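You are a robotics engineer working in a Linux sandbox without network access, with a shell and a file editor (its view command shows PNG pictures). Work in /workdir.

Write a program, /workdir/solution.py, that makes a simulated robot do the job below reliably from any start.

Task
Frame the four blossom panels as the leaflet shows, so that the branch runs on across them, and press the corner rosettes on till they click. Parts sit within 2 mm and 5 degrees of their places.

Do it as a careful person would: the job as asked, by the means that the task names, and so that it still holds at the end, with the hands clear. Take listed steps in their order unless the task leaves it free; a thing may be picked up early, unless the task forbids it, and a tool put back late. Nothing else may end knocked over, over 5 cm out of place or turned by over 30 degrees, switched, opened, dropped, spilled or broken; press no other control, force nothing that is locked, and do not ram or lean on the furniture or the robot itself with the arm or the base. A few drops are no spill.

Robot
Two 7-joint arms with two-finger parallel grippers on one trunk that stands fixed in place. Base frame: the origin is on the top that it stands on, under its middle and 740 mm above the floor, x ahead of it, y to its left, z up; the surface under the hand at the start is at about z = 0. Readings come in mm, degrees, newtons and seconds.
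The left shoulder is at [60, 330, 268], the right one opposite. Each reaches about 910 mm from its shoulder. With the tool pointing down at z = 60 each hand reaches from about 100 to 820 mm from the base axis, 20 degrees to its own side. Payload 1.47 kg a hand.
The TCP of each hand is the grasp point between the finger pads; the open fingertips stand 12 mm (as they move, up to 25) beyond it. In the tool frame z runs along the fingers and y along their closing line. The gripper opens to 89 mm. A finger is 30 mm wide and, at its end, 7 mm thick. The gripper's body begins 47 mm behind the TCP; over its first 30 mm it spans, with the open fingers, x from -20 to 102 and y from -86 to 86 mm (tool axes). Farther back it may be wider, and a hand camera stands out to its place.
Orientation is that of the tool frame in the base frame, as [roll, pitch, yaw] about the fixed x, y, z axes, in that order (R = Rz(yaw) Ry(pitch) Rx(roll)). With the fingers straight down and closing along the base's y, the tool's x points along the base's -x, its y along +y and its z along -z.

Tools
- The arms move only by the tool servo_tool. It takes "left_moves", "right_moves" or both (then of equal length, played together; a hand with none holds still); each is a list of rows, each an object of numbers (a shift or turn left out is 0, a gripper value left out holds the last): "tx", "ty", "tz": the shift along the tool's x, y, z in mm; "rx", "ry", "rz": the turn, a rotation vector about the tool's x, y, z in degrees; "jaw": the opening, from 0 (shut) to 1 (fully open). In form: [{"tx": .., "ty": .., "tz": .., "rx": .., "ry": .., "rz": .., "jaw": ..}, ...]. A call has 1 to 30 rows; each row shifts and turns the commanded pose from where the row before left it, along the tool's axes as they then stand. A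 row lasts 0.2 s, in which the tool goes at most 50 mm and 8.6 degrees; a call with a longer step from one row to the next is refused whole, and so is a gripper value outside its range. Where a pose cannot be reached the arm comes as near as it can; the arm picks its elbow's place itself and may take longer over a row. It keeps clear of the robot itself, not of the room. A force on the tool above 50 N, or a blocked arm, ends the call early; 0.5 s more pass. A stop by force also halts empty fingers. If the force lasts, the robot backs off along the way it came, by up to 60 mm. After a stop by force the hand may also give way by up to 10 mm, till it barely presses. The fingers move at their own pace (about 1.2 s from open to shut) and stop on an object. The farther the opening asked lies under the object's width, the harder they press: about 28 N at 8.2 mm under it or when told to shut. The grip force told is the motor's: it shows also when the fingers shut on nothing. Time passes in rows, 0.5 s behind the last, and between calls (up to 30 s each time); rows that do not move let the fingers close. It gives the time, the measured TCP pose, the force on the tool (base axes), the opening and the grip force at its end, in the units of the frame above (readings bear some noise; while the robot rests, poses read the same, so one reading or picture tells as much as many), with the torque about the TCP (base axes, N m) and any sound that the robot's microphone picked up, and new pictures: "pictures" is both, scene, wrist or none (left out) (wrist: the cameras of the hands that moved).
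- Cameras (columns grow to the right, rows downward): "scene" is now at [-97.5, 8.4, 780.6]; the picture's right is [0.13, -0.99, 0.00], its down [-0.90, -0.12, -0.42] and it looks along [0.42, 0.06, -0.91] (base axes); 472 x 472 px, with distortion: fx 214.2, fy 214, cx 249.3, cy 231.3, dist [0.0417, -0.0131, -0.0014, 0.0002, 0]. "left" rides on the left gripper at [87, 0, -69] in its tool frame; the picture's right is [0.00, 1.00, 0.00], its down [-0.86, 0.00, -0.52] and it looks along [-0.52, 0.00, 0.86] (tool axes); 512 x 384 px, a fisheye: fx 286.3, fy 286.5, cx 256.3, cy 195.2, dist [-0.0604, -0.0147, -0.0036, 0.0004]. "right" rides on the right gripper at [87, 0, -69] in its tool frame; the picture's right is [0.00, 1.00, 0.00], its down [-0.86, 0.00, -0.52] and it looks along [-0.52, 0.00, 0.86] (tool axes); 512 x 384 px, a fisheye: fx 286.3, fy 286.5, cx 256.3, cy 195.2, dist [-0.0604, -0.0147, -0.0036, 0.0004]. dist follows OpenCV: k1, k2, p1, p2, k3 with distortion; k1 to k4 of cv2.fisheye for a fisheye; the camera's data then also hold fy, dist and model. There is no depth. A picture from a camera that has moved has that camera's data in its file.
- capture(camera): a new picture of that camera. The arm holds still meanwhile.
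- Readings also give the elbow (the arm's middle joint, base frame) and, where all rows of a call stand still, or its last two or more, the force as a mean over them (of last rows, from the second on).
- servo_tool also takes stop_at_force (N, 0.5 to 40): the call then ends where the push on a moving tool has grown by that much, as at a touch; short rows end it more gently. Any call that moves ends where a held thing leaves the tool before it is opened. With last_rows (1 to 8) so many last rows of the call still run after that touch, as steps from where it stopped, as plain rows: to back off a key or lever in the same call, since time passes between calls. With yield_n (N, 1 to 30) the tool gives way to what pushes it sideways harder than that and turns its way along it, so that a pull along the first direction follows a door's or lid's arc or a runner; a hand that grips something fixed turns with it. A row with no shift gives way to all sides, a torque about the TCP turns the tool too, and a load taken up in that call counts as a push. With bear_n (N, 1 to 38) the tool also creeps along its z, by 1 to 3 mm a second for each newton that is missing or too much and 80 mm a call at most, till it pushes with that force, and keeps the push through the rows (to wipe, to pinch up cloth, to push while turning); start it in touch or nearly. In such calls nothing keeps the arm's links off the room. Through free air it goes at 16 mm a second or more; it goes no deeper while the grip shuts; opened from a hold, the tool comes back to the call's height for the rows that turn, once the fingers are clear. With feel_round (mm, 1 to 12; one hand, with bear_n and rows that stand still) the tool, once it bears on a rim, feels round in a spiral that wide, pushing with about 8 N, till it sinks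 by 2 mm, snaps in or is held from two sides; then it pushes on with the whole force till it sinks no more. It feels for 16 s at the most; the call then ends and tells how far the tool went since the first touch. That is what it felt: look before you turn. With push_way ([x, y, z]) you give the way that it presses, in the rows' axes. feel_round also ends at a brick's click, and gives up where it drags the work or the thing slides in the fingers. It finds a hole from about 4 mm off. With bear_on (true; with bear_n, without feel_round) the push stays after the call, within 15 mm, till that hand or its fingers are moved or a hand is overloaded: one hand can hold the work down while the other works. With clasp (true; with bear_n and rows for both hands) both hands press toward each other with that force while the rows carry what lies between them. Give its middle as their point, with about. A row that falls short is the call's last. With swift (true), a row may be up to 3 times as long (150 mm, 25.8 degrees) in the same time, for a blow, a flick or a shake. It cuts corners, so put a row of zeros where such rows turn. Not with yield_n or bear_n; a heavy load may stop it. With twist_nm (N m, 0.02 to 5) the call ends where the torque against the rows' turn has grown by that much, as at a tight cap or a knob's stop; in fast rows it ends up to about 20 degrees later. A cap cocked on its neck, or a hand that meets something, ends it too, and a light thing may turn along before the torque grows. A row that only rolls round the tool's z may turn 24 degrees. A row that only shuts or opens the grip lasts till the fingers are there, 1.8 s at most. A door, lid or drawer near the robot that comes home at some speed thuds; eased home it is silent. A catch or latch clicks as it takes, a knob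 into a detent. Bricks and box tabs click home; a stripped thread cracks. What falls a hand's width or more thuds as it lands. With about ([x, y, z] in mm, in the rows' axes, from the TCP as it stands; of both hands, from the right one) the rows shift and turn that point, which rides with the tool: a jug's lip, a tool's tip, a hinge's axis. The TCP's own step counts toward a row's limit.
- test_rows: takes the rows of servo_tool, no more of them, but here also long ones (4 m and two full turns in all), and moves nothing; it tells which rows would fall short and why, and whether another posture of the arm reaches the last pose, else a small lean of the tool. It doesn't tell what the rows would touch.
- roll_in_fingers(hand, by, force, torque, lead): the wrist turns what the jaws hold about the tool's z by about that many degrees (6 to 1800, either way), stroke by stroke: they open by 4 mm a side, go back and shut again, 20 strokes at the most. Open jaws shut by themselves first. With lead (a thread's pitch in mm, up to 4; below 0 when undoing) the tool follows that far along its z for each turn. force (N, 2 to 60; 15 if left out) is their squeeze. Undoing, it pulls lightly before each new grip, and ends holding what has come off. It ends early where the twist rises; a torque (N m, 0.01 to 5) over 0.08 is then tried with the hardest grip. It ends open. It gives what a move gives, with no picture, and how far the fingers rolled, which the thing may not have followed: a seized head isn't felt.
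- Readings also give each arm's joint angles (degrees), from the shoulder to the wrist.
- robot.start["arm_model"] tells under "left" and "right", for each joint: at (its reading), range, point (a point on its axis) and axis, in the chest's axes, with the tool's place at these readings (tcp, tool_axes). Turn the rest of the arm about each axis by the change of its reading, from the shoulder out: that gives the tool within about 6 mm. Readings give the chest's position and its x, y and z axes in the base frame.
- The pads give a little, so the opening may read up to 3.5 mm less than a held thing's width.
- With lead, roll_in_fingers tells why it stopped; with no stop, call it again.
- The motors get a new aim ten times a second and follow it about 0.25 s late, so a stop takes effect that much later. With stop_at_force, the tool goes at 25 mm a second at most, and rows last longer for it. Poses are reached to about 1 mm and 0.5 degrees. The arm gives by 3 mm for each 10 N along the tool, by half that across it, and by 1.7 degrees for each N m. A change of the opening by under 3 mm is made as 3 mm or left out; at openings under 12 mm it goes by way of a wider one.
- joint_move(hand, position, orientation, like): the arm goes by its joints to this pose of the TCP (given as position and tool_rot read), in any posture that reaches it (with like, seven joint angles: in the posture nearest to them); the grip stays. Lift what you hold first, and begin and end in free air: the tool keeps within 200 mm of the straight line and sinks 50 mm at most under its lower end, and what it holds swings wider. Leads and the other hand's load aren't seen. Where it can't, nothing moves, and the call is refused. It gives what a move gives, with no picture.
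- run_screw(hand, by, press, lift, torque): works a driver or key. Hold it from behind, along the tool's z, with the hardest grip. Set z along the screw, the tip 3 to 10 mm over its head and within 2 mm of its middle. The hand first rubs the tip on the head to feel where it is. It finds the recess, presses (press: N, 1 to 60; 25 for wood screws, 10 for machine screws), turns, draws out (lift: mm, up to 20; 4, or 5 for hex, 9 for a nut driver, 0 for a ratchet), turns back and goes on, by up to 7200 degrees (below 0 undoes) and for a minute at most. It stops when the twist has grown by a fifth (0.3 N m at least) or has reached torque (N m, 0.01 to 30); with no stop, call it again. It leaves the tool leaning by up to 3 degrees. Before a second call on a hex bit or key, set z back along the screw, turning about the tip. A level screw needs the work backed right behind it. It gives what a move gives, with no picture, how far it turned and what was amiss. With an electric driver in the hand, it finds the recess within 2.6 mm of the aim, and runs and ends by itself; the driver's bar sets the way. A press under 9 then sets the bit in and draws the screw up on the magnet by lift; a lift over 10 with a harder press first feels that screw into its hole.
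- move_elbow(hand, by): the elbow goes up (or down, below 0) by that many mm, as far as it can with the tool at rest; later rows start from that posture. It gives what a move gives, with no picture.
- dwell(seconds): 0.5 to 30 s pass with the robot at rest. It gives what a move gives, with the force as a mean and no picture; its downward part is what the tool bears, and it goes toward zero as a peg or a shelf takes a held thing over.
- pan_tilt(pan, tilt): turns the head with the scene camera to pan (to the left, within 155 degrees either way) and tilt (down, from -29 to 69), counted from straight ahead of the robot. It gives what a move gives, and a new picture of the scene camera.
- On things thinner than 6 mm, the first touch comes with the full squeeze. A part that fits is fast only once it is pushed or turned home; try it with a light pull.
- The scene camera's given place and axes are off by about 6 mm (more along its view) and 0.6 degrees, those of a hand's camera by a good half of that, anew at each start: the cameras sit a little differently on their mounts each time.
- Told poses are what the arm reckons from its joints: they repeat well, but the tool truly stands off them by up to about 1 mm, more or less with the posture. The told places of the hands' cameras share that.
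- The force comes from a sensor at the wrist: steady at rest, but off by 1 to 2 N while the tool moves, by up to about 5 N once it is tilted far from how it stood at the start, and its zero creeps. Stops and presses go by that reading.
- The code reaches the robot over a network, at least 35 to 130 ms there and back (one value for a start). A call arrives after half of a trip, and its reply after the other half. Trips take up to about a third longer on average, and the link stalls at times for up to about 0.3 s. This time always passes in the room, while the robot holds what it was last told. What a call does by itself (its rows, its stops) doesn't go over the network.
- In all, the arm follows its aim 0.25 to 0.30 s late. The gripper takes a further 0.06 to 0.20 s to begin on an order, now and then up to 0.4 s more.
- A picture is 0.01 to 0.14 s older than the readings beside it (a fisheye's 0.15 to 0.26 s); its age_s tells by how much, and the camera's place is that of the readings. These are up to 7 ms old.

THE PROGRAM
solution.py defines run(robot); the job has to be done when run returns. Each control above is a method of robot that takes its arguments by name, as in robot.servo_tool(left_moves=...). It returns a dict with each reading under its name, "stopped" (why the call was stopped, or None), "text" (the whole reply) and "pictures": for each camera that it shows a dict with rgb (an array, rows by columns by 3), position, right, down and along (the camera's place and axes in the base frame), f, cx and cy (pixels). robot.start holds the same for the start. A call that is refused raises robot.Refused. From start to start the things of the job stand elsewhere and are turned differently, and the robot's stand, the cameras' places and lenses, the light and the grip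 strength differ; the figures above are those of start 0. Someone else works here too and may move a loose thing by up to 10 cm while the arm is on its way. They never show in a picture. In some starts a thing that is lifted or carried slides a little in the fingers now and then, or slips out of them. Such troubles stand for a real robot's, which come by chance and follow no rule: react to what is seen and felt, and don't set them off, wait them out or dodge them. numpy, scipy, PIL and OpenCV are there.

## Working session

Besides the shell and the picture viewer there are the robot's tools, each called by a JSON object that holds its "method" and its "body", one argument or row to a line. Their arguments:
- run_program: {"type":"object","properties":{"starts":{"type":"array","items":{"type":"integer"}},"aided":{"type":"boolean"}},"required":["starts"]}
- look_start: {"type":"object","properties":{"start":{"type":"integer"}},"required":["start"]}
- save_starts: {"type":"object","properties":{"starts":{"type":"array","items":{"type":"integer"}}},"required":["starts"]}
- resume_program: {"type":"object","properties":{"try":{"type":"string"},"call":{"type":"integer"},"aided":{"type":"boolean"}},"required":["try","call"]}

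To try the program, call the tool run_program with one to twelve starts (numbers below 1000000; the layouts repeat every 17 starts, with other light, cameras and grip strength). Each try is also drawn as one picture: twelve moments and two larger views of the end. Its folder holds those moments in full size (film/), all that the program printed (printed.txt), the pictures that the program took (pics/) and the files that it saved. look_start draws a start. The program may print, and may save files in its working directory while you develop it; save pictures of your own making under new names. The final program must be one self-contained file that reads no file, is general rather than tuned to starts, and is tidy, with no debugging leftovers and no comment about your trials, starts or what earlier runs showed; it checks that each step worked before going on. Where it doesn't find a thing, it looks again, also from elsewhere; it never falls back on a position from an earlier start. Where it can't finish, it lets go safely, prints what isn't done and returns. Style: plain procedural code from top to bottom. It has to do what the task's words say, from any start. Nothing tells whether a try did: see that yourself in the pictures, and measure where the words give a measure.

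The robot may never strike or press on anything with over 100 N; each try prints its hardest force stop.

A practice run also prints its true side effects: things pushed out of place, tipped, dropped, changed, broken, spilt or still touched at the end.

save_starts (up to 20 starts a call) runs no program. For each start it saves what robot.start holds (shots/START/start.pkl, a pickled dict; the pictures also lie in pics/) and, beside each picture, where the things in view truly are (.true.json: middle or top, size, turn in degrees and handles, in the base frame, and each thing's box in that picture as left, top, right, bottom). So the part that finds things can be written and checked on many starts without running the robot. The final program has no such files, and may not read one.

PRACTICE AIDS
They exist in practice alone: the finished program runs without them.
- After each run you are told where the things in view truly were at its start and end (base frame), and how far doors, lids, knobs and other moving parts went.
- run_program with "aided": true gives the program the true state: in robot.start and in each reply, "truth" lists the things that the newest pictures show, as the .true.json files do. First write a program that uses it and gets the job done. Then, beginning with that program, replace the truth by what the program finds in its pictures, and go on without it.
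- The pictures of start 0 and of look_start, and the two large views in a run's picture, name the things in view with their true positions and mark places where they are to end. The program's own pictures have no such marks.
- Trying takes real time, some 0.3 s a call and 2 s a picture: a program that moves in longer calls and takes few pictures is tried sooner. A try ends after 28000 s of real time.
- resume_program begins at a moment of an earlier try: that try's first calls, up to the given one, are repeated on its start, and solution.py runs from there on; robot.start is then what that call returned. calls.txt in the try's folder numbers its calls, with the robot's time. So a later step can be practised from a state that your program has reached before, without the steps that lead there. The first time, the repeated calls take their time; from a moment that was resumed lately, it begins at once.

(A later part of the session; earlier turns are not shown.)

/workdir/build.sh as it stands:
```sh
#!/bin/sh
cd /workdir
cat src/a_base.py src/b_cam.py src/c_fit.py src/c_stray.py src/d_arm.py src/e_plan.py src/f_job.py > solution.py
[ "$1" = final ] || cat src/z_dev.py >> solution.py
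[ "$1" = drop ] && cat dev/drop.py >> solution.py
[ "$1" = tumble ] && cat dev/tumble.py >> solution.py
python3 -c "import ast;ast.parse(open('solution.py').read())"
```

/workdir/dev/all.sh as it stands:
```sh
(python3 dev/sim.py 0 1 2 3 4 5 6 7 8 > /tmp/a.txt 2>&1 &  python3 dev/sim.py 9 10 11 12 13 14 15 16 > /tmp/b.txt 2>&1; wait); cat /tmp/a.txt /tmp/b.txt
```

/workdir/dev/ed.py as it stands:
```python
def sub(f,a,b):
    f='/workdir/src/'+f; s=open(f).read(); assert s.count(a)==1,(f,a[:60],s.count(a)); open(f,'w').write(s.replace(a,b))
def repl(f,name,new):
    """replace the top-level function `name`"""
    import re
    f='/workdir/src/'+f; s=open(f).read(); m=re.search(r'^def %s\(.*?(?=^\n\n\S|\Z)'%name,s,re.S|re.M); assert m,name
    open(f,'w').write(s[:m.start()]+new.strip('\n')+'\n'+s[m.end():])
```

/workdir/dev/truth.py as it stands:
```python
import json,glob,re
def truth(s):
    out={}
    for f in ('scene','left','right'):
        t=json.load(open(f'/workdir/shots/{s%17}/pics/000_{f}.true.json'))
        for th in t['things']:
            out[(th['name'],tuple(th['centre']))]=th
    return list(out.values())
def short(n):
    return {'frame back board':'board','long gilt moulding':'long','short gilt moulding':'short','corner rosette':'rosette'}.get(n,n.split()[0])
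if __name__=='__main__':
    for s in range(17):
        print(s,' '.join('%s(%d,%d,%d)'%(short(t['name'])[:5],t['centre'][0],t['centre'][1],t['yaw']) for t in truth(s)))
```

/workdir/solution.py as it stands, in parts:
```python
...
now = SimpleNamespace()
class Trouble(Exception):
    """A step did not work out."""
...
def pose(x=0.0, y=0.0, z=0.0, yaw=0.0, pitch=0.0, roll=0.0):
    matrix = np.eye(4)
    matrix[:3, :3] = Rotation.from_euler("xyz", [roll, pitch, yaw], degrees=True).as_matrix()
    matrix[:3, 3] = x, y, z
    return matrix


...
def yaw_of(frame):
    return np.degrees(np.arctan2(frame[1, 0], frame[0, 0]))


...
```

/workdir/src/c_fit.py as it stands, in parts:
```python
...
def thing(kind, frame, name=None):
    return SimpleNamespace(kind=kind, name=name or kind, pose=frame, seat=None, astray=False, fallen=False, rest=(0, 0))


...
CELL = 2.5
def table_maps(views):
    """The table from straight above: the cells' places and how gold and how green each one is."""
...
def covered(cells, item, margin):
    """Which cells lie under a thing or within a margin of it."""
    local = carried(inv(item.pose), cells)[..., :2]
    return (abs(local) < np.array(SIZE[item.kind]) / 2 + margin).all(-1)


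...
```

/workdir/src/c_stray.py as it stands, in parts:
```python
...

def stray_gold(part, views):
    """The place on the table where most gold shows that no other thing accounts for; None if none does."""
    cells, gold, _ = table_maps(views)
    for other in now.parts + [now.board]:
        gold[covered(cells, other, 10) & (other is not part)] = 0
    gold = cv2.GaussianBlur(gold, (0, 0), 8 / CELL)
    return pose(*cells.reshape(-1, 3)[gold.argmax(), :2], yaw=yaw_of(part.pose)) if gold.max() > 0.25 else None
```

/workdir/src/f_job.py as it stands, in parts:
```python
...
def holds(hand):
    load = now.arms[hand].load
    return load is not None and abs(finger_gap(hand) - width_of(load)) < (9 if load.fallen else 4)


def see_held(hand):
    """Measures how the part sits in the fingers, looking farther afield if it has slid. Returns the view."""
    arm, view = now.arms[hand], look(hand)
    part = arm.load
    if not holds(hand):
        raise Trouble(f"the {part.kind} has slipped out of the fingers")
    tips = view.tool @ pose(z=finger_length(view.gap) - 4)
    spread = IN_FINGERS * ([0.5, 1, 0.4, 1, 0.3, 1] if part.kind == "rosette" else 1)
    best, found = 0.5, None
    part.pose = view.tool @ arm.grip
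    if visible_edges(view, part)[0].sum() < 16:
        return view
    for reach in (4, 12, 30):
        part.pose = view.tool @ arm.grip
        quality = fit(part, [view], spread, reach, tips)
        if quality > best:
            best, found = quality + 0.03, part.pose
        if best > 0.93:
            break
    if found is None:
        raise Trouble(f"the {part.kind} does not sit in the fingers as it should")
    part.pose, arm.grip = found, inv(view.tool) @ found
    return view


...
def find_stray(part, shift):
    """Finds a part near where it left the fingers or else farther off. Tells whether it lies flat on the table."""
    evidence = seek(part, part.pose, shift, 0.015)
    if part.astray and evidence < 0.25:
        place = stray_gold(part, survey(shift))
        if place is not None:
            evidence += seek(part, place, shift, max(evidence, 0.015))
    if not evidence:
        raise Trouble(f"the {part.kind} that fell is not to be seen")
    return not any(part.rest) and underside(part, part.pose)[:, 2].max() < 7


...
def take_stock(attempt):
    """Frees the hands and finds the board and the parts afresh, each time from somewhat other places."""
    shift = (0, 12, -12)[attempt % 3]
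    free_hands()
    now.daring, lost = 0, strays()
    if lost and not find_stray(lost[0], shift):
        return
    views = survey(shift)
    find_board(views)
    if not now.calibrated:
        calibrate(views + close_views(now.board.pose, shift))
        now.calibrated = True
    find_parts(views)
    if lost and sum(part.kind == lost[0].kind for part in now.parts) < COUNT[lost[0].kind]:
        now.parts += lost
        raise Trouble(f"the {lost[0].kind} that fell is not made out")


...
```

View /workdir/runs/046_start7793/film.png

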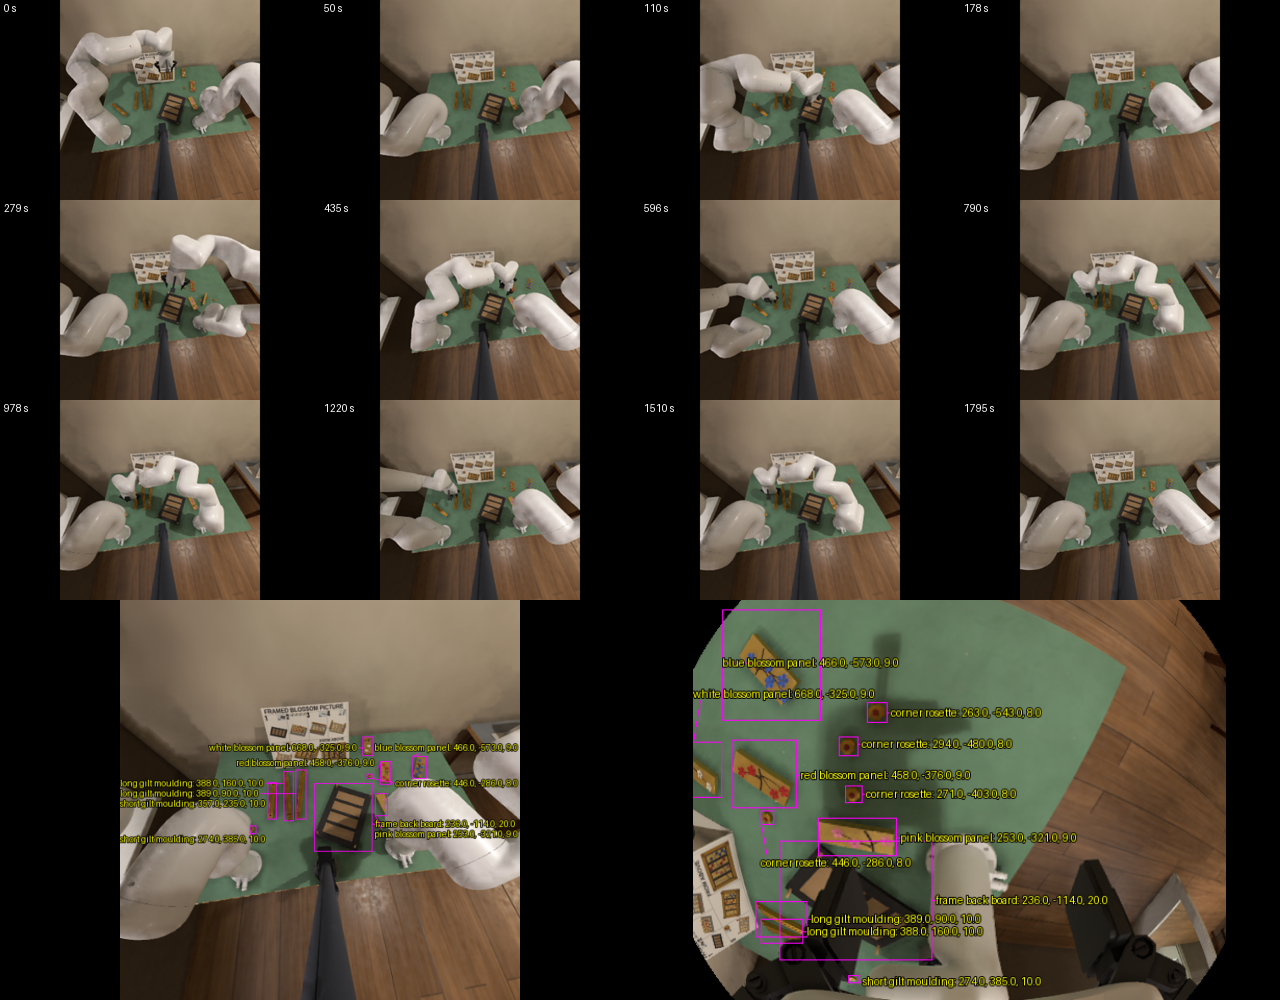

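```bash
cd /workdir && export PYTHONPATH=dev:$PYTHONPATH && sed -n '/^_AM=/,$p' solution.py > dev/res7793.py && cat > /tmp/e3.py <<'E'
from ed import *
sub('c_fit.py','''    return SimpleNamespace(kind=kind, name=name or kind, pose=frame, seat=None, astray=False, fallen=False, rest=(0, 0))''',
'''    return SimpleNamespace(kind=kind, name=name or kind, pose=frame, seat=None,
                           astray=False, fallen=False, rest=(0, 0), misses=0)''')
repl('c_stray.py','stray_gold','''def stray_gold(part, views):
    """The place nearest to a part where gold plainly shows that no other thing accounts for; None if none does."""
    cells, gold, _ = table_maps(views)
    for other in now.parts + [now.board]:
        gold[covered(cells, other, 10) & (other is not part)] = 0
    gold = cv2.GaussianBlur(gold, (0, 0), 8 / CELL)
    places, gold = cells[gold > 0.25], gold[gold > 0.25]
    if not len(places):
        return None
    merit = np.minimum(gold, 0.5) - norm(places - part.pose[:3, 3], axis=1) / 2000
    return pose(*places[merit.argmax(), :2], yaw=yaw_of(part.pose))
''')
sub('f_job.py','''    if not holds(hand):
        raise Trouble(f"the fingers missed the {part.kind}")''','''    part.misses = 0 if holds(hand) else part.misses + 1
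    if part.misses:
        raise Trouble(f"the fingers missed the {part.kind}")''')
sub('f_job.py','''    """Frees the hands and finds the board and the parts afresh, each time from somewhat other places."""''',
'''    """Frees the hands and finds the board and the parts afresh, each time from somewhat other places.

    A part that went astray is sought first, unless the fingers keep missing it where it seems to be."""''')
sub('f_job.py','''    if lost and not find_stray(lost[0], shift):''','''    if lost and lost[0].misses < 2 and not find_stray(lost[0], shift):''')
sub('f_job.py','''        now.parts += lost
''','''        lost[0].misses = 0
        now.parts += lost
''')
E
python3 /tmp/e3.py && ./build.sh && cat dev/res7793.py >> solution.py
```

```text
(no output)
```

{"method": "resume_program", "body": {
  "try": "033_start7793",
  "call": 123
}}

```text
start 7793: the program ran to its end; ended at 887 s after 437 calls; force stops 0; side effects: none; picture: runs/047_start7793/film.png
truly, at the start (base frame, mm): frame back board middle [236.0, -114.0, 20.0], turned 153.0 degrees; white blossom panel middle [668.0, -325.0, 9.0], turned 80.0 degrees; pink blossom panel middle [253.0, -321.0, 9.0], turned -80.0 degrees; red blossom panel middle [458.0, -376.0, 9.0], turned 76.0 degrees; blue blossom panel middle [190.0, -489.0, 9.0], turned 166.0 degrees; long gilt moulding middle [389.0, 90.0, 10.0], turned -8.0 degrees; short gilt moulding middle [357.0, 235.0, 10.0], turned -2.0 degrees; long gilt moulding middle [388.0, 160.0, 10.0], turned 4.0 degrees; short gilt moulding middle [274.0, 385.0, 10.0], turned -134.0 degrees; corner rosette middle [446.0, -286.0, 8.0], turned 33.0 degrees; corner rosette middle [294.0, -480.0, 8.0], turned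 82.0 degrees; corner rosette middle [271.0, -403.0, 8.0], turned -9.0 degrees; corner rosette middle [263.0, -543.0, 8.0], turned -142.0 degrees; leaflet middle [659.0, 16.0, 133.0], turned -90.0 degrees
truly, at the end (base frame, mm): frame back board middle [236.0, -114.0, 20.0], turned 153.0 degrees; white blossom panel middle [153.0, -72.0, 18.0], turned -27.0 degrees; pink blossom panel middle [208.0, -100.0, 18.0], turned -27.0 degrees; red blossom panel middle [263.0, -128.0, 18.0], turned -27.0 degrees; blue blossom panel middle [318.0, -159.0, 18.0], turned -27.0 degrees; long gilt moulding middle [389.0, 90.0, 10.0], turned -8.0 degrees; short gilt moulding middle [357.0, 235.0, 10.0], turned -2.0 degrees; long gilt moulding middle [388.0, 160.0, 10.0], turned 4.0 degrees; short gilt moulding middle [274.0, 385.0, 10.0], turned -134.0 degrees; corner rosette middle [446.0, -286.0, 8.0], turned 33.0 degrees; corner rosette middle [294.0, -480.0, 8.0], turned 82.0 degrees; corner rosette middle [271.0, -403.0, 8.0], turned -9.0 degrees; corner rosette middle [263.0, -543.0, 8.0], turned -142.0 degrees
Traceback (most recent call last):
  File "solution.py", line 1861, in run
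    try: _run(robot)
         ~~~~^^^^^^^
  File "solution.py", line 1790, in run
    advance(unfinished()[0])
    ~~~~~~~^^^^^^^^^^^^^^^^^
  File "solution.py", line 1884, in advance
    if len(seated('panel'))>=4: raise SystemError('enough')
                                ^^^^^^^^^^^^^^^^^^^^^^^^^^^
SystemError: enough

  887 v82 END cpu 71 {'panel': 4, 'long': 0, 'short': 0, 'rosette': 0}
```

{"method": "look_start", "body": {
  "start": 7
}}

```text
clock: 0.0
left_position: [388.5, -49.6, 277.4]
left_tool_rot: [-179.9, 0.0, -180.0]
left_ft_force: [0.0, 0.0, 0.0]
left_wrist_torque: [0.0, 0.0, 0.0]
left_finger_gap: 88.9
left_grasp_force: 0.1
left_joint angles: [44.8, 4.7, 4.5, 103.3, -0.4, 72.0, -130.6]
left_elbow: [111.1, 274.1, 556.0]
right_position: [68.2, -730.2, 347.1]
right_tool_rot: [179.9, 0.0, -179.9]
right_ft_force: [0.0, 0.0, 0.0]
right_wrist_torque: [0.0, 0.0, 0.0]
right_finger_gap: 88.9
right_grasp_force: 0.1
right_joint angles: [-87.7, -15.1, -0.9, 113.0, -0.3, 82.1, 91.4]
right_elbow: [58.0, -305.0, 565.0]
chest position: [-0.0, -0.1, 268.0]
chest axes: [[1.0, 0.0, 0.0], [0.0, 1.0, 0.0], [0.0, 0.0, 1.0]]
head pan, tilt: [-6.9, 61.1]
pictures: runs/048_start7/pics/000_scene.png, runs/048_start7/pics/000_right.png, runs/048_start7/pics/000_left.png
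```

```bash
cd /workdir && export PYTHONPATH=dev:$PYTHONPATH && ./build.sh && head -c 900 shots/7/pics/000_scene.true.json; echo; python3 - <<'E'
from truth import truth
for s in range(17):
    t=truth(s); b=[x for x in t if 'board' in x['name']][0]; l=[x for x in t if 'leaflet' in x['name']]
    print(s,b['centre'],b['yaw'],l and l[0]['yaw'])
E
sh dev/all.sh | grep -E "cpu|Error|REDO" | cut -c1-150
```

```text
{"time_s": 0.0, "things": [{"name": "frame back board", "centre": [236.0, -114.0, 20.0], "size": [292.0, 200.0, 40.0], "yaw": 153.0, "tilt": 0, "foot_top_z": [0.0, 40.0], "box": [235, 215, 298, 289]}, {"name": "white blossom panel", "centre": [668.0, -325.0, 9.0], "size": [46.0, 140.0, 19.0], "yaw": 80.0, "tilt": 0, "foot_top_z": [0.0, 19.0], "box": [287, 162, 298, 183]}, {"name": "pink blossom panel", "centre": [253.0, -321.0, 9.0], "size": [46.0, 140.0, 19.0], "yaw": -80.0, "tilt": 0, "foot_top_z": [0.0, 19.0], "box": [301, 225, 325, 255]}, {"name": "red blossom panel", "centre": [458.0, -376.0, 9.0], "size": [46.0, 141.0, 19.0], "yaw": 76.0, "tilt": 0, "foot_top_z": [0.0, 19.0], "box": [306, 190, 317, 215]}, {"name": "blue blossom panel", "centre": [190.0, -489.0, 9.0], "size": [46.0, 145.0, 19.0], "yaw": 166.0, "tilt": 0, "foot_top_z": [0.0, 19.0]}, {"name": "long gilt moulding", "ce
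0 [266.0, 78.0, 20.0] -93.0 -89.0
1 [330.0, 150.0, 20.0] -90.0 -91.0
2 [341.0, 110.0, 20.0] 26.0 -92.0
3 [331.0, -13.0, 20.0] -14.0 -90.0
4 [284.0, -49.0, 20.0] -1.0 -92.0
5 [365.0, 200.0, 20.0] -175.0 -90.0
6 [396.0, 244.0, 20.0] -2.0 -91.0
7 [236.0, -114.0, 20.0] 153.0 -90.0
8 [338.0, -43.0, 20.0] -88.0 -90.0
9 [336.0, 272.0, 20.0] 91.0 -92.0
10 [449.0, 140.0, 20.0] -140.0 -131.0
11 [330.0, -33.0, 20.0] -93.0 -88.0
12 [266.0, 99.0, 20.0] 32.0 -90.0
13 [367.0, 66.0, 20.0] 79.0 -90.0
14 [357.0, 242.0, 20.0] 116.0 -135.0
15 [341.0, -5.0, 20.0] 95.0 -91.0
16 [276.0, 19.0, 20.0] -12.0 -91.0
0 (10, 6) cpu 4 sim 467 bad 0 top 58 high rows 0 
1 (10, 6) cpu 3 sim 459 bad 0 top 58 high rows 0 
2 (10, 6) cpu 8 sim 466 bad 0 top 58 high rows 0 
3 (10, 6) cpu 3 sim 467 bad 0 top 58 high rows 0 
4 (10, 6) cpu 7 sim 501 bad 0 top 58 high rows 0 
5 (10, 6) cpu 7 sim 494 bad 0 top 58 high rows 0 
6 (10, 6) cpu 3 sim 476 bad 0 top 58 high rows 0 
7 (10, 6) cpu 3 sim 484 bad 0 top 58 high rows 0 
8 (10, 6) cpu 4 sim 509 bad 0 top 58 high rows 0 
9 (9, 6) cpu 3 sim 475 bad 0 top 164 high rows 51 
10 (7, 6) cpu 7 sim 442 bad 0 top 58 high rows 0 
11 (10, 6) cpu 5 sim 513 bad 0 top 58 high rows 0 
12 (10, 6) cpu 3 sim 445 bad 0 top 58 high rows 0 
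13 (10, 6) cpu 3 sim 455 bad 0 top 58 high rows 0 
14 (7, 6) cpu 5 sim 457 bad 0 top 58 high rows 0 
15 (10, 6) cpu 2 sim 442 bad 0 top 58 high rows 0 
16 (10, 6) cpu 6 sim 546 bad 0 top 58 high rows 0 
     red [ 616. -153.] left 61 [684. -44.  34.  33. -30.] [601. -50.  34. -40. -30.] relay REDO [ 47.  37.  -2.  96. -38.  26.  66.]
```

View /workdir/runs/048_start7/pics/000_scene.png

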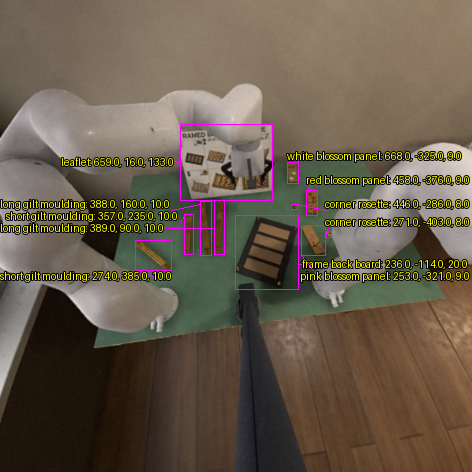

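View /workdir/runs/048_start7/pics/000_left.png

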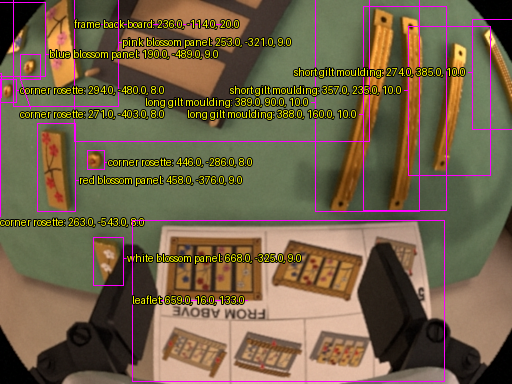

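{"method": "run_program", "body": {
  "starts": [221,222,223,224,225,226,227,228,229,230,231,184]
}}

```text
start 221: the program ran to its end; ended at 1434 s after 976 calls; force stops 0; side effects: none; picture: runs/049_start221/film.png
truly, at the start (base frame, mm): frame back board middle [266.0, 78.0, 20.0], turned -93.0 degrees; white blossom panel middle [507.0, -244.0, 9.0], turned -65.0 degrees; pink blossom panel middle [294.0, -148.0, 9.0], turned -101.0 degrees; red blossom panel middle [458.0, 55.0, 9.0], turned -4.0 degrees; blue blossom panel middle [487.0, -407.0, 9.0], turned 150.0 degrees; long gilt moulding middle [302.0, 278.0, 10.0], turned -3.0 degrees; short gilt moulding middle [351.0, 408.0, 10.0], turned 180.0 degrees; long gilt moulding middle [274.0, 360.0, 10.0], turned -3.0 degrees; short gilt moulding middle [339.0, 559.0, 10.0], turned 98.0 degrees; corner rosette middle [270.0, -314.0, 8.0], turned 31.0 degrees; corner rosette middle [63.0, -172.0, 8.0], turned -54.0 degrees; corner rosette middle [159.0, -206.0, 8.0], turned -160.0 degrees; corner rosette middle [331.0, -226.0, 8.0], turned 110.0 degrees; leaflet middle [665.0, 125.0, 133.0], turned -89.0 degrees
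truly, at the end (base frame, mm): frame back board middle [266.0, 78.0, 20.0], turned -93.0 degrees; white blossom panel middle [271.0, 171.0, 18.0], turned -93.0 degrees; pink blossom panel middle [267.0, 109.0, 18.0], turned -93.0 degrees; red blossom panel middle [265.0, 48.0, 18.0], turned -93.0 degrees; blue blossom panel middle [259.0, -15.0, 18.0], turned -93.0 degrees; long gilt moulding middle [354.0, 73.0, 22.0], turned -93.0 degrees; short gilt moulding middle [260.0, -56.0, 22.0], turned 177.0 degrees; long gilt moulding middle [178.0, 82.0, 22.0], turned -93.0 degrees; short gilt moulding middle [272.0, 212.0, 22.0], turned -3.0 degrees; corner rosette middle [348.0, -60.0, 40.0], turned 43.0 degrees; corner rosette middle [185.0, 216.0, 40.0], turned -136.0 degrees; corner rosette middle [361.0, 208.0, 40.0], turned 134.0 degrees; corner rosette middle [172.0, -51.0, 40.0], turned 88.0 degrees
Trouble: stopped in row 15 (right hand): the held thing left the tool; the commanded pose is now the measured one
Trouble: the fingers met something above the panel
Trouble: stopped in row 7 (left hand): the held thing left the tool; the commanded pose is now the measured one
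Trouble: the rosette has slipped out of the fingers
 1434 v162 END cpu 145 {'panel': 4, 'long': 2, 'short': 2, 'rosette': 4}

start 222: the program ran to its end; ended at 716 s after 529 calls; force stops 0; side effects: none; picture: runs/049_start222/film.png
truly, at the start (base frame, mm): frame back board middle [330.0, 150.0, 20.0], turned -90.0 degrees; white blossom panel middle [441.0, -141.0, 9.0], turned 83.0 degrees; pink blossom panel middle [237.0, -82.0, 9.0], turned -61.0 degrees; red blossom panel middle [435.0, -52.0, 9.0], turned 84.0 degrees; blue blossom panel middle [254.0, -214.0, 9.0], turned -94.0 degrees; long gilt moulding middle [302.0, 346.0, 10.0], turned 7.0 degrees; short gilt moulding middle [373.0, 597.0, 10.0], turned -12.0 degrees; long gilt moulding middle [247.0, 443.0, 10.0], turned -13.0 degrees; short gilt moulding middle [308.0, 531.0, 10.0], turned 2.0 degrees; corner rosette middle [572.0, -201.0, 8.0], turned 155.0 degrees; corner rosette middle [124.0, 34.0, 8.0], turned -116.0 degrees; corner rosette middle [219.0, -339.0, 8.0], turned 140.0 degrees; corner rosette middle [358.0, -278.0, 8.0], turned 89.0 degrees; leaflet middle [618.0, 207.0, 133.0], turned -91.0 degrees
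truly, at the end (base frame, mm): frame back board middle [329.0, 150.0, 20.0], turned -90.0 degrees; white blossom panel middle [329.0, 243.0, 18.0], turned -90.0 degrees; pink blossom panel middle [329.0, 181.0, 18.0], turned -90.0 degrees; red blossom panel middle [330.0, 119.0, 18.0], turned -90.0 degrees; blue blossom panel middle [327.0, 57.0, 18.0], turned -90.0 degrees; long gilt moulding middle [418.0, 150.0, 22.0], turned -90.0 degrees; short gilt moulding middle [328.0, 285.0, 22.0], turned 0.0 degrees; long gilt moulding middle [241.0, 150.0, 22.0], turned -90.0 degrees; short gilt moulding middle [330.0, 16.0, 22.0], turned 0.0 degrees; corner rosette middle [241.0, 284.0, 40.0], turned -89.0 degrees; corner rosette middle [417.0, 284.0, 40.0], turned -94.0 degrees; corner rosette middle [242.0, 16.0, 40.0], turned 44.0 degrees; corner rosette middle [418.0, 16.0, 40.0], turned 91.0 degrees
  716 v91 END cpu 37 {'panel': 4, 'long': 2, 'short': 2, 'rosette': 4}

start 223: the program ran to its end; ended at 931 s after 661 calls; force stops 0; side effects: none; picture: runs/049_start223/film.png
truly, at the start (base frame, mm): frame back board middle [341.0, 110.0, 20.0], turned 26.0 degrees; white blossom panel middle [394.0, -420.0, 9.0], turned -143.0 degrees; pink blossom panel middle [253.0, -101.0, 9.0], turned -87.0 degrees; red blossom panel middle [559.0, -193.0, 9.0], turned 75.0 degrees; blue blossom panel middle [349.0, -191.0, 9.0], turned -100.0 degrees; long gilt moulding middle [338.0, 309.0, 10.0], turned 2.0 degrees; short gilt moulding middle [380.0, 416.0, 10.0], turned 0.0 degrees; long gilt moulding middle [409.0, 369.0, 10.0], turned -1.0 degrees; short gilt moulding middle [409.0, 509.0, 10.0], turned -179.0 degrees; corner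 rosette middle [224.0, -221.0, 8.0], turned 158.0 degrees; corner rosette middle [360.0, -281.0, 8.0], turned -87.0 degrees; corner rosette middle [139.0, -256.0, 8.0], turned 124.0 degrees; corner rosette middle [526.0, -298.0, 8.0], turned 87.0 degrees; leaflet middle [659.0, 88.0, 133.0], turned -92.0 degrees
truly, at the end (base frame, mm): frame back board middle [339.0, 109.0, 20.0], turned 26.0 degrees; white blossom panel middle [423.0, 150.0, 18.0], turned -154.0 degrees; pink blossom panel middle [368.0, 123.0, 18.0], turned -154.0 degrees; red blossom panel middle [312.0, 96.0, 18.0], turned -154.0 degrees; blue blossom panel middle [254.0, 71.0, 18.0], turned -154.0 degrees; long gilt moulding middle [379.0, 30.0, 22.0], turned 26.0 degrees; short gilt moulding middle [460.0, 169.0, 22.0], turned -64.0 degrees; long gilt moulding middle [301.0, 189.0, 22.0], turned -154.0 degrees; short gilt moulding middle [219.0, 51.0, 22.0], turned 116.0 degrees; corner rosette middle [258.0, -28.0, 40.0], turned -158.0 degrees; corner rosette middle [180.0, 130.0, 40.0], turned -19.0 degrees; corner rosette middle [498.0, 89.0, 40.0], turned 160.0 degrees; corner rosette middle [421.0, 247.0, 40.0], turned 114.0 degrees
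Trouble: the fingers missed the long
  930 v117 END cpu 81 {'panel': 4, 'long': 2, 'short': 2, 'rosette': 4}

start 224: the program ran to its end; ended at 748 s after 536 calls; force stops 0; side effects: none; picture: runs/049_start224/film.png
truly, at the start (base frame, mm): frame back board middle [331.0, -13.0, 20.0], turned -14.0 degrees; white blossom panel middle [477.0, -487.0, 9.0], turned -111.0 degrees; pink blossom panel middle [250.0, -224.0, 9.0], turned -62.0 degrees; red blossom panel middle [425.0, -218.0, 9.0], turned 87.0 degrees; blue blossom panel middle [526.0, -329.0, 9.0], turned 129.0 degrees; long gilt moulding middle [341.0, 179.0, 10.0], turned -3.0 degrees; short gilt moulding middle [385.0, 464.0, 10.0], turned -17.0 degrees; long gilt moulding middle [297.0, 254.0, 10.0], turned 8.0 degrees; short gilt moulding middle [394.0, 349.0, 10.0], turned 8.0 degrees; corner rosette middle [282.0, -312.0, 8.0], turned -149.0 degrees; corner rosette middle [408.0, -291.0, 8.0], turned 89.0 degrees; corner rosette middle [600.0, -229.0, 8.0], turned -73.0 degrees; corner rosette middle [349.0, -346.0, 8.0], turned -58.0 degrees; leaflet middle [663.0, 58.0, 133.0], turned -90.0 degrees
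truly, at the end (base frame, mm): frame back board middle [331.0, -14.0, 20.0], turned -14.0 degrees; white blossom panel middle [241.0, 8.0, 18.0], turned -14.0 degrees; pink blossom panel middle [301.0, -7.0, 18.0], turned -14.0 degrees; red blossom panel middle [361.0, -20.0, 18.0], turned -14.0 degrees; blue blossom panel middle [420.0, -38.0, 18.0], turned -14.0 degrees; long gilt moulding middle [310.0, -100.0, 22.0], turned -14.0 degrees; short gilt moulding middle [200.0, 18.0, 22.0], turned -104.0 degrees; long gilt moulding middle [351.0, 72.0, 22.0], turned 166.0 degrees; short gilt moulding middle [462.0, -45.0, 22.0], turned -104.0 degrees; corner rosette middle [180.0, -67.0, 40.0], turned -148.0 degrees; corner rosette middle [482.0, 40.0, 40.0], turned 120.0 degrees; corner rosette middle [222.0, 104.0, 40.0], turned -13.0 degrees; corner rosette middle [440.0, -131.0, 40.0], turned -58.0 degrees
  748 v91 END cpu 35 {'panel': 4, 'long': 2, 'short': 2, 'rosette': 4}

start 225: the program ran to its end; ended at 1871 s after 1175 calls; force stops 0; side effects: none; picture: runs/049_start225/film.png
truly, at the start (base frame, mm): frame back board middle [284.0, -49.0, 20.0], turned -1.0 degrees; white blossom panel middle [650.0, -335.0, 9.0], turned -147.0 degrees; pink blossom panel middle [169.0, -242.0, 9.0], turned -176.0 degrees; red blossom panel middle [286.0, -576.0, 9.0], turned -104.0 degrees; blue blossom panel middle [92.0, -539.0, 9.0], turned 147.0 degrees; long gilt moulding middle [401.0, 115.0, 10.0], turned 1.0 degrees; short gilt moulding middle [404.0, 258.0, 10.0], turned 4.0 degrees; long gilt moulding middle [379.0, 164.0, 10.0], turned -2.0 degrees; short gilt moulding middle [348.0, 380.0, 10.0], turned -3.0 degrees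; corner rosette middle [348.0, -206.0, 8.0], turned -88.0 degrees; corner rosette middle [337.0, -466.0, 8.0], turned -90.0 degrees; corner rosette middle [135.0, -412.0, 8.0], turned 130.0 degrees; corner rosette middle [351.0, -291.0, 8.0], turned 53.0 degrees; leaflet middle [667.0, -20.0, 133.0], turned -92.0 degrees
truly, at the end (base frame, mm): frame back board middle [284.0, -49.0, 20.0], turned 0.0 degrees; white blossom panel middle [377.0, -50.0, 18.0], turned 180.0 degrees; pink blossom panel middle [315.0, -49.0, 18.0], turned 180.0 degrees; red blossom panel middle [254.0, -49.0, 18.0], turned 180.0 degrees; blue blossom panel middle [192.0, -46.0, 18.0], turned 180.0 degrees; long gilt moulding middle [285.0, 40.0, 22.0], turned 0.0 degrees; short gilt moulding middle [419.0, -50.0, 22.0], turned -91.0 degrees; long gilt moulding middle [284.0, -137.0, 22.0], turned -1.0 degrees; short gilt moulding middle [150.0, -48.0, 22.0], turned -90.0 degrees; corner rosette middle [419.0, 38.0, 40.0], turned -45.0 degrees; corner rosette middle [150.0, -136.0, 40.0], turned -6.0 degrees; corner rosette middle [418.0, -138.0, 40.0], turned -135.0 degrees; corner rosette middle [151.0, 40.0, 40.0], turned 89.0 degrees
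Trouble: stopped in row 12 (right hand): the held thing left the tool; the commanded pose is now the measured one
Trouble: no panel found that a hand can take
Trouble: no panel found that a hand can take
Trouble: the panel that fell is not to be seen
Trouble: no panel found that a hand can take
 1871 v222 END cpu 229 {'panel': 4, 'long': 2, 'short': 2, 'rosette': 4}

start 226: the program ran to its end; ended at 1017 s after 699 calls; force stops 0; side effects: none; picture: runs/049_start226/film.png
truly, at the start (base frame, mm): frame back board middle [365.0, 200.0, 20.0], turned -175.0 degrees; white blossom panel middle [615.0, -208.0, 9.0], turned 96.0 degrees; pink blossom panel middle [285.0, -39.0, 9.0], turned -160.0 degrees; red blossom panel middle [534.0, -98.0, 9.0], turned 94.0 degrees; blue blossom panel middle [487.0, -381.0, 9.0], turned 95.0 degrees; long gilt moulding middle [406.0, 528.0, 10.0], turned -6.0 degrees; short gilt moulding middle [366.0, 425.0, 10.0], turned -2.0 degrees; long gilt moulding middle [356.0, 360.0, 10.0], turned -2.0 degrees; short gilt moulding middle [397.0, 469.0, 10.0], turned 0.0 degrees; corner rosette middle [203.0, -300.0, 8.0], turned 91.0 degrees; corner rosette middle [340.0, -227.0, 8.0], turned 11.0 degrees; corner rosette middle [207.0, -119.0, 8.0], turned 35.0 degrees; corner rosette middle [229.0, -186.0, 8.0], turned 45.0 degrees; leaflet middle [666.0, 169.0, 133.0], turned -90.0 degrees
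truly, at the end (base frame, mm): frame back board middle [365.0, 200.0, 20.0], turned -175.0 degrees; white blossom panel middle [458.0, 209.0, 18.0], turned -175.0 degrees; pink blossom panel middle [395.0, 203.0, 18.0], turned -175.0 degrees; red blossom panel middle [335.0, 197.0, 18.0], turned -175.0 degrees; blue blossom panel middle [273.0, 194.0, 18.0], turned -175.0 degrees; long gilt moulding middle [357.0, 288.0, 22.0], turned 6.0 degrees; short gilt moulding middle [499.0, 213.0, 22.0], turned -85.0 degrees; long gilt moulding middle [374.0, 112.0, 22.0], turned 5.0 degrees; short gilt moulding middle [231.0, 187.0, 22.0], turned -85.0 degrees; corner rosette middle [507.0, 125.0, 40.0], turned 96.0 degrees; corner rosette middle [240.0, 100.0, 40.0], turned 5.0 degrees; corner rosette middle [490.0, 300.0, 40.0], turned 97.0 degrees; corner rosette middle [223.0, 275.0, 40.0], turned -84.0 degrees
Trouble: the short does not lie in its seat
 1017 v123 END cpu 90 {'panel': 4, 'long': 2, 'short': 2, 'rosette': 4}

start 227: the program ran to its end; ended at 702 s after 512 calls; force stops 0; side effects: none; picture: runs/049_start227/film.png
truly, at the start (base frame, mm): frame back board middle [396.0, 244.0, 20.0], turned -2.0 degrees; white blossom panel middle [401.0, -122.0, 9.0], turned -32.0 degrees; pink blossom panel middle [562.0, -208.0, 9.0], turned -169.0 degrees; red blossom panel middle [364.0, 62.0, 9.0], turned -128.0 degrees; blue blossom panel middle [149.0, -43.0, 9.0], turned -92.0 degrees; long gilt moulding middle [255.0, 402.0, 10.0], turned 0.0 degrees; short gilt moulding middle [388.0, 517.0, 10.0], turned 0.0 degrees; long gilt moulding middle [267.0, 455.0, 10.0], turned -4.0 degrees; short gilt moulding middle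 [304.0, 576.0, 10.0], turned -175.0 degrees; corner rosette middle [179.0, 115.0, 8.0], turned 110.0 degrees; corner rosette middle [281.0, -276.0, 8.0], turned 16.0 degrees; corner rosette middle [218.0, -280.0, 8.0], turned -7.0 degrees; corner rosette middle [187.0, -200.0, 8.0], turned 3.0 degrees; leaflet middle [669.0, 219.0, 133.0], turned -91.0 degrees
truly, at the end (base frame, mm): frame back board middle [395.0, 243.0, 20.0], turned -1.0 degrees; white blossom panel middle [488.0, 240.0, 18.0], turned 179.0 degrees; pink blossom panel middle [425.0, 242.0, 18.0], turned 178.0 degrees; red blossom panel middle [363.0, 243.0, 18.0], turned 179.0 degrees; blue blossom panel middle [302.0, 247.0, 18.0], turned 179.0 degrees; long gilt moulding middle [397.0, 331.0, 22.0], turned -1.0 degrees; short gilt moulding middle [529.0, 240.0, 22.0], turned -91.0 degrees; long gilt moulding middle [393.0, 154.0, 22.0], turned -1.0 degrees; short gilt moulding middle [260.0, 246.0, 22.0], turned 89.0 degrees; corner rosette middle [259.0, 158.0, 40.0], turned 89.0 degrees; corner rosette middle [263.0, 334.0, 40.0], turned -3.0 degrees; corner rosette middle [531.0, 327.0, 40.0], turned 45.0 degrees; corner rosette middle [526.0, 152.0, 40.0], turned 135.0 degrees
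  702 v94 END cpu 36 {'panel': 4, 'long': 2, 'short': 2, 'rosette': 4}

start 228: the program ran to its end; ended at 1043 s after 719 calls; force stops 0; side effects: none; picture: runs/049_start228/film.png
truly, at the start (base frame, mm): frame back board middle [236.0, -114.0, 20.0], turned 153.0 degrees; white blossom panel middle [668.0, -325.0, 9.0], turned 80.0 degrees; pink blossom panel middle [253.0, -321.0, 9.0], turned -80.0 degrees; red blossom panel middle [458.0, -376.0, 9.0], turned 76.0 degrees; blue blossom panel middle [190.0, -489.0, 9.0], turned 166.0 degrees; long gilt moulding middle [389.0, 90.0, 10.0], turned -8.0 degrees; short gilt moulding middle [357.0, 235.0, 10.0], turned -2.0 degrees; long gilt moulding middle [388.0, 160.0, 10.0], turned 4.0 degrees; short gilt moulding middle [274.0, 385.0, 10.0], turned -134.0 degrees; corner rosette middle [446.0, -286.0, 8.0], turned 33.0 degrees; corner rosette middle [294.0, -480.0, 8.0], turned 82.0 degrees; corner rosette middle [271.0, -403.0, 8.0], turned -9.0 degrees; corner rosette middle [263.0, -543.0, 8.0], turned -142.0 degrees; leaflet middle [659.0, 16.0, 133.0], turned -90.0 degrees
truly, at the end (base frame, mm): frame back board middle [236.0, -114.0, 20.0], turned 153.0 degrees; white blossom panel middle [154.0, -72.0, 18.0], turned -27.0 degrees; pink blossom panel middle [209.0, -100.0, 18.0], turned -27.0 degrees; red blossom panel middle [264.0, -128.0, 18.0], turned -27.0 degrees; blue blossom panel middle [318.0, -159.0, 18.0], turned -27.0 degrees; long gilt moulding middle [277.0, -36.0, 22.0], turned -27.0 degrees; short gilt moulding middle [355.0, -176.0, 22.0], turned -117.0 degrees; long gilt moulding middle [195.0, -193.0, 22.0], turned -27.0 degrees; short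 gilt moulding middle [117.0, -53.0, 22.0], turned 63.0 degrees; corner rosette middle [157.0, 25.0, 40.0], turned 108.0 degrees; corner rosette middle [77.0, -132.0, 40.0], turned 108.0 degrees; corner rosette middle [315.0, -254.0, 40.0], turned 17.0 degrees; corner rosette middle [395.0, -97.0, 40.0], turned -71.0 degrees
Trouble: stopped in row 6 (left hand): the held thing left the tool; the commanded pose is now the measured one
 1043 v118 END cpu 85 {'panel': 4, 'long': 2, 'short': 2, 'rosette': 4}

start 229: the program ran to its end; ended at 1648 s after 1036 calls; force stops 0; side effects: none; picture: runs/049_start229/film.png
truly, at the start (base frame, mm): frame back board middle [338.0, -43.0, 20.0], turned -88.0 degrees; white blossom panel middle [513.0, -287.0, 9.0], turned 85.0 degrees; pink blossom panel middle [109.0, -14.0, 9.0], turned 158.0 degrees; red blossom panel middle [499.0, -426.0, 9.0], turned -105.0 degrees; blue blossom panel middle [301.0, -265.0, 9.0], turned 102.0 degrees; long gilt moulding middle [286.0, 207.0, 10.0], turned -1.0 degrees; short gilt moulding middle [352.0, 317.0, 10.0], turned 1.0 degrees; long gilt moulding middle [310.0, 260.0, 10.0], turned 179.0 degrees; short gilt moulding middle [325.0, 455.0, 10.0], turned 136.0 degrees; corner rosette middle [392.0, -383.0, 8.0], turned -94.0 degrees; corner rosette middle [189.0, -214.0, 8.0], turned 127.0 degrees; corner rosette middle [485.0, -172.0, 8.0], turned 25.0 degrees; corner rosette middle [233.0, -416.0, 8.0], turned 162.0 degrees; leaflet middle [621.0, 118.0, 133.0], turned -90.0 degrees
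truly, at the end (base frame, mm): frame back board middle [338.0, -44.0, 20.0], turned -88.0 degrees; white blossom panel middle [335.0, 50.0, 18.0], turned -88.0 degrees; pink blossom panel middle [338.0, -13.0, 18.0], turned -88.0 degrees; red blossom panel middle [340.0, -75.0, 18.0], turned -88.0 degrees; blue blossom panel middle [339.0, -137.0, 18.0], turned -88.0 degrees; long gilt moulding middle [250.0, -47.0, 22.0], turned -88.0 degrees; short gilt moulding middle [333.0, 91.0, 22.0], turned 2.0 degrees; long gilt moulding middle [426.0, -41.0, 22.0], turned 92.0 degrees; short gilt moulding middle [343.0, -178.0, 22.0], turned -178.0 degrees; corner rosette middle [255.0, -181.0, 40.0], turned -43.0 degrees; corner rosette middle [422.0, 93.0, 40.0], turned 91.0 degrees; corner rosette middle [246.0, 87.0, 40.0], turned 88.0 degrees; corner rosette middle [431.0, -174.0, 40.0], turned -133.0 degrees
Trouble: stopped in row 22 (left hand): the held thing left the tool; the commanded pose is now the measured one
Trouble: stopped in row 5 (left hand): the held thing left the tool; the commanded pose is now the measured one
Trouble: the fingers missed the panel
Trouble: stopped in row 5 (right hand): the held thing left the tool; the commanded pose is now the measured one
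 1648 v188 END cpu 176 {'panel': 4, 'long': 2, 'short': 2, 'rosette': 4}

start 230: the program ran to its end; ended at 705 s after 517 calls; force stops 0; side effects: none; picture: runs/049_start230/film.png
truly, at the start (base frame, mm): frame back board middle [336.0, 272.0, 20.0], turned 91.0 degrees; white blossom panel middle [551.0, -98.0, 9.0], turned -61.0 degrees; pink blossom panel middle [266.0, -17.0, 9.0], turned 64.0 degrees; red blossom panel middle [509.0, 30.0, 9.0], turned 85.0 degrees; blue blossom panel middle [372.0, -170.0, 9.0], turned -32.0 degrees; long gilt moulding middle [309.0, 457.0, 10.0], turned 2.0 degrees; short gilt moulding middle [306.0, 582.0, 10.0], turned 1.0 degrees; long gilt moulding middle [312.0, 515.0, 10.0], turned 1.0 degrees; short gilt moulding middle [274.0, 703.0, 10.0], turned -134.0 degrees; corner rosette middle [89.0, -96.0, 8.0], turned -76.0 degrees; corner rosette middle [239.0, -124.0, 8.0], turned 40.0 degrees; corner rosette middle [267.0, -181.0, 8.0], turned -14.0 degrees; corner rosette middle [141.0, -190.0, 8.0], turned -42.0 degrees; leaflet middle [612.0, 323.0, 133.0], turned -92.0 degrees
truly, at the end (base frame, mm): frame back board middle [334.0, 272.0, 20.0], turned 91.0 degrees; white blossom panel middle [332.0, 364.0, 18.0], turned -89.0 degrees; pink blossom panel middle [333.0, 302.0, 18.0], turned -89.0 degrees; red blossom panel middle [335.0, 241.0, 18.0], turned -89.0 degrees; blue blossom panel middle [333.0, 179.0, 18.0], turned -89.0 degrees; long gilt moulding middle [246.0, 270.0, 22.0], turned -89.0 degrees; short gilt moulding middle [337.0, 137.0, 22.0], turned 1.0 degrees; long gilt moulding middle [423.0, 273.0, 22.0], turned -89.0 degrees; short gilt moulding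 middle [332.0, 406.0, 22.0], turned -179.0 degrees; corner rosette middle [243.0, 404.0, 40.0], turned 0.0 degrees; corner rosette middle [419.0, 408.0, 40.0], turned 136.0 degrees; corner rosette middle [425.0, 140.0, 40.0], turned 46.0 degrees; corner rosette middle [249.0, 136.0, 40.0], turned -133.0 degrees
  705 v89 END cpu 36 {'panel': 4, 'long': 2, 'short': 2, 'rosette': 4}

start 231: the program ran to its end; ended at 752 s after 608 calls; force stops 0; side effects: none; picture: runs/049_start231/film.png
truly, at the start (base frame, mm): frame back board middle [449.0, 140.0, 20.0], turned -140.0 degrees; white blossom panel middle [203.0, -307.0, 9.0], turned -62.0 degrees; pink blossom panel middle [256.0, -100.0, 9.0], turned -42.0 degrees; red blossom panel middle [438.0, -137.0, 9.0], turned -144.0 degrees; blue blossom panel middle [240.0, 326.0, 9.0], turned 162.0 degrees; long gilt moulding middle [556.0, 303.0, 10.0], turned -49.0 degrees; short gilt moulding middle [726.0, 483.0, 10.0], turned 153.0 degrees; long gilt moulding middle [598.0, 355.0, 10.0], turned -42.0 degrees; short gilt moulding middle [647.0, 436.0, 10.0], turned -54.0 degrees; corner rosette middle [195.0, 193.0, 8.0], turned 139.0 degrees; corner rosette middle [193.0, -53.0, 8.0], turned -13.0 degrees; corner rosette middle [139.0, 72.0, 8.0], turned 21.0 degrees; corner rosette middle [432.0, -234.0, 8.0], turned 90.0 degrees; leaflet middle [705.0, 54.0, 133.0], turned -131.0 degrees
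truly, at the end (base frame, mm): frame back board middle [449.0, 138.0, 20.0], turned -140.0 degrees; white blossom panel middle [521.0, 199.0, 18.0], turned -140.0 degrees; pink blossom panel middle [474.0, 158.0, 18.0], turned -140.0 degrees; red blossom panel middle [426.0, 119.0, 18.0], turned -140.0 degrees; blue blossom panel middle [376.0, 80.0, 18.0], turned -140.0 degrees; long gilt moulding middle [393.0, 206.0, 22.0], turned 40.0 degrees; short gilt moulding middle [553.0, 225.0, 22.0], turned 130.0 degrees; long gilt moulding middle [506.0, 71.0, 22.0], turned 40.0 degrees; short gilt moulding middle [346.0, 52.0, 22.0], turned -50.0 degrees; corner rosette middle [496.0, 292.0, 40.0], turned -137.0 degrees; corner rosette middle [290.0, 120.0, 40.0], turned -3.0 degrees; corner rosette middle [609.0, 157.0, 40.0], turned 131.0 degrees; corner rosette middle [403.0, -15.0, 40.0], turned 131.0 degrees
  752 v94 END cpu 45 {'panel': 4, 'long': 2, 'short': 2, 'rosette': 4}

start 184: the program ran to its end; ended at 812 s after 557 calls; force stops 0; side effects: none; picture: runs/049_start184/film.png
truly, at the start (base frame, mm): frame back board middle [357.0, 242.0, 20.0], turned 116.0 degrees; white blossom panel middle [211.0, -124.0, 9.0], turned -158.0 degrees; pink blossom panel middle [245.0, 39.0, 9.0], turned -139.0 degrees; red blossom panel middle [377.0, -127.0, 9.0], turned 31.0 degrees; blue blossom panel middle [76.0, 140.0, 9.0], turned -23.0 degrees; long gilt moulding middle [578.0, 284.0, 10.0], turned -50.0 degrees; short gilt moulding middle [761.0, 499.0, 10.0], turned -73.0 degrees; long gilt moulding middle [558.0, 400.0, 10.0], turned 142.0 degrees; short gilt moulding middle [700.0, 376.0, 10.0], turned -57.0 degrees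; corner rosette middle [302.0, -291.0, 8.0], turned 56.0 degrees; corner rosette middle [45.0, -125.0, 8.0], turned 105.0 degrees; corner rosette middle [76.0, -53.0, 8.0], turned -77.0 degrees; corner rosette middle [137.0, -2.0, 8.0], turned 173.0 degrees; leaflet middle [650.0, -13.0, 133.0], turned -135.0 degrees
truly, at the end (base frame, mm): frame back board middle [358.0, 241.0, 20.0], turned 116.0 degrees; white blossom panel middle [317.0, 325.0, 18.0], turned -64.0 degrees; pink blossom panel middle [344.0, 269.0, 18.0], turned -64.0 degrees; red blossom panel middle [373.0, 214.0, 18.0], turned -64.0 degrees; blue blossom panel middle [397.0, 157.0, 18.0], turned -64.0 degrees; long gilt moulding middle [437.0, 280.0, 22.0], turned -64.0 degrees; short gilt moulding middle [770.0, 555.0, 10.0], turned -74.0 degrees; long gilt moulding middle [279.0, 202.0, 22.0], turned 116.0 degrees; short gilt moulding middle [417.0, 121.0, 22.0], turned 26.0 degrees; corner rosette middle [302.0, -291.0, 8.0], turned 56.0 degrees; corner rosette middle [45.0, -125.0, 8.0], turned 105.0 degrees; corner rosette middle [76.0, -53.0, 8.0], turned -77.0 degrees; corner rosette middle [137.0, -2.0, 8.0], turned 173.0 degrees
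Trouble: the fingers met something above the short
Trouble: no short found that a hand can take
Trouble: no short found that a hand can take
Trouble: no short found that a hand can take
Trouble: no short found that a hand can take
Trouble: no short found that a hand can take
Trouble: no short found that a hand can take
Trouble: no short found that a hand can take
Trouble: no short found that a hand can take
Trouble: no short found that a hand can take
Not done: 1 of 2 short parts are not in place.
Not done: 4 of 4 rosette parts are not in place.
  812 v118 END cpu 74 {'panel': 4, 'long': 2, 'short': 1, 'rosette': 0}
```

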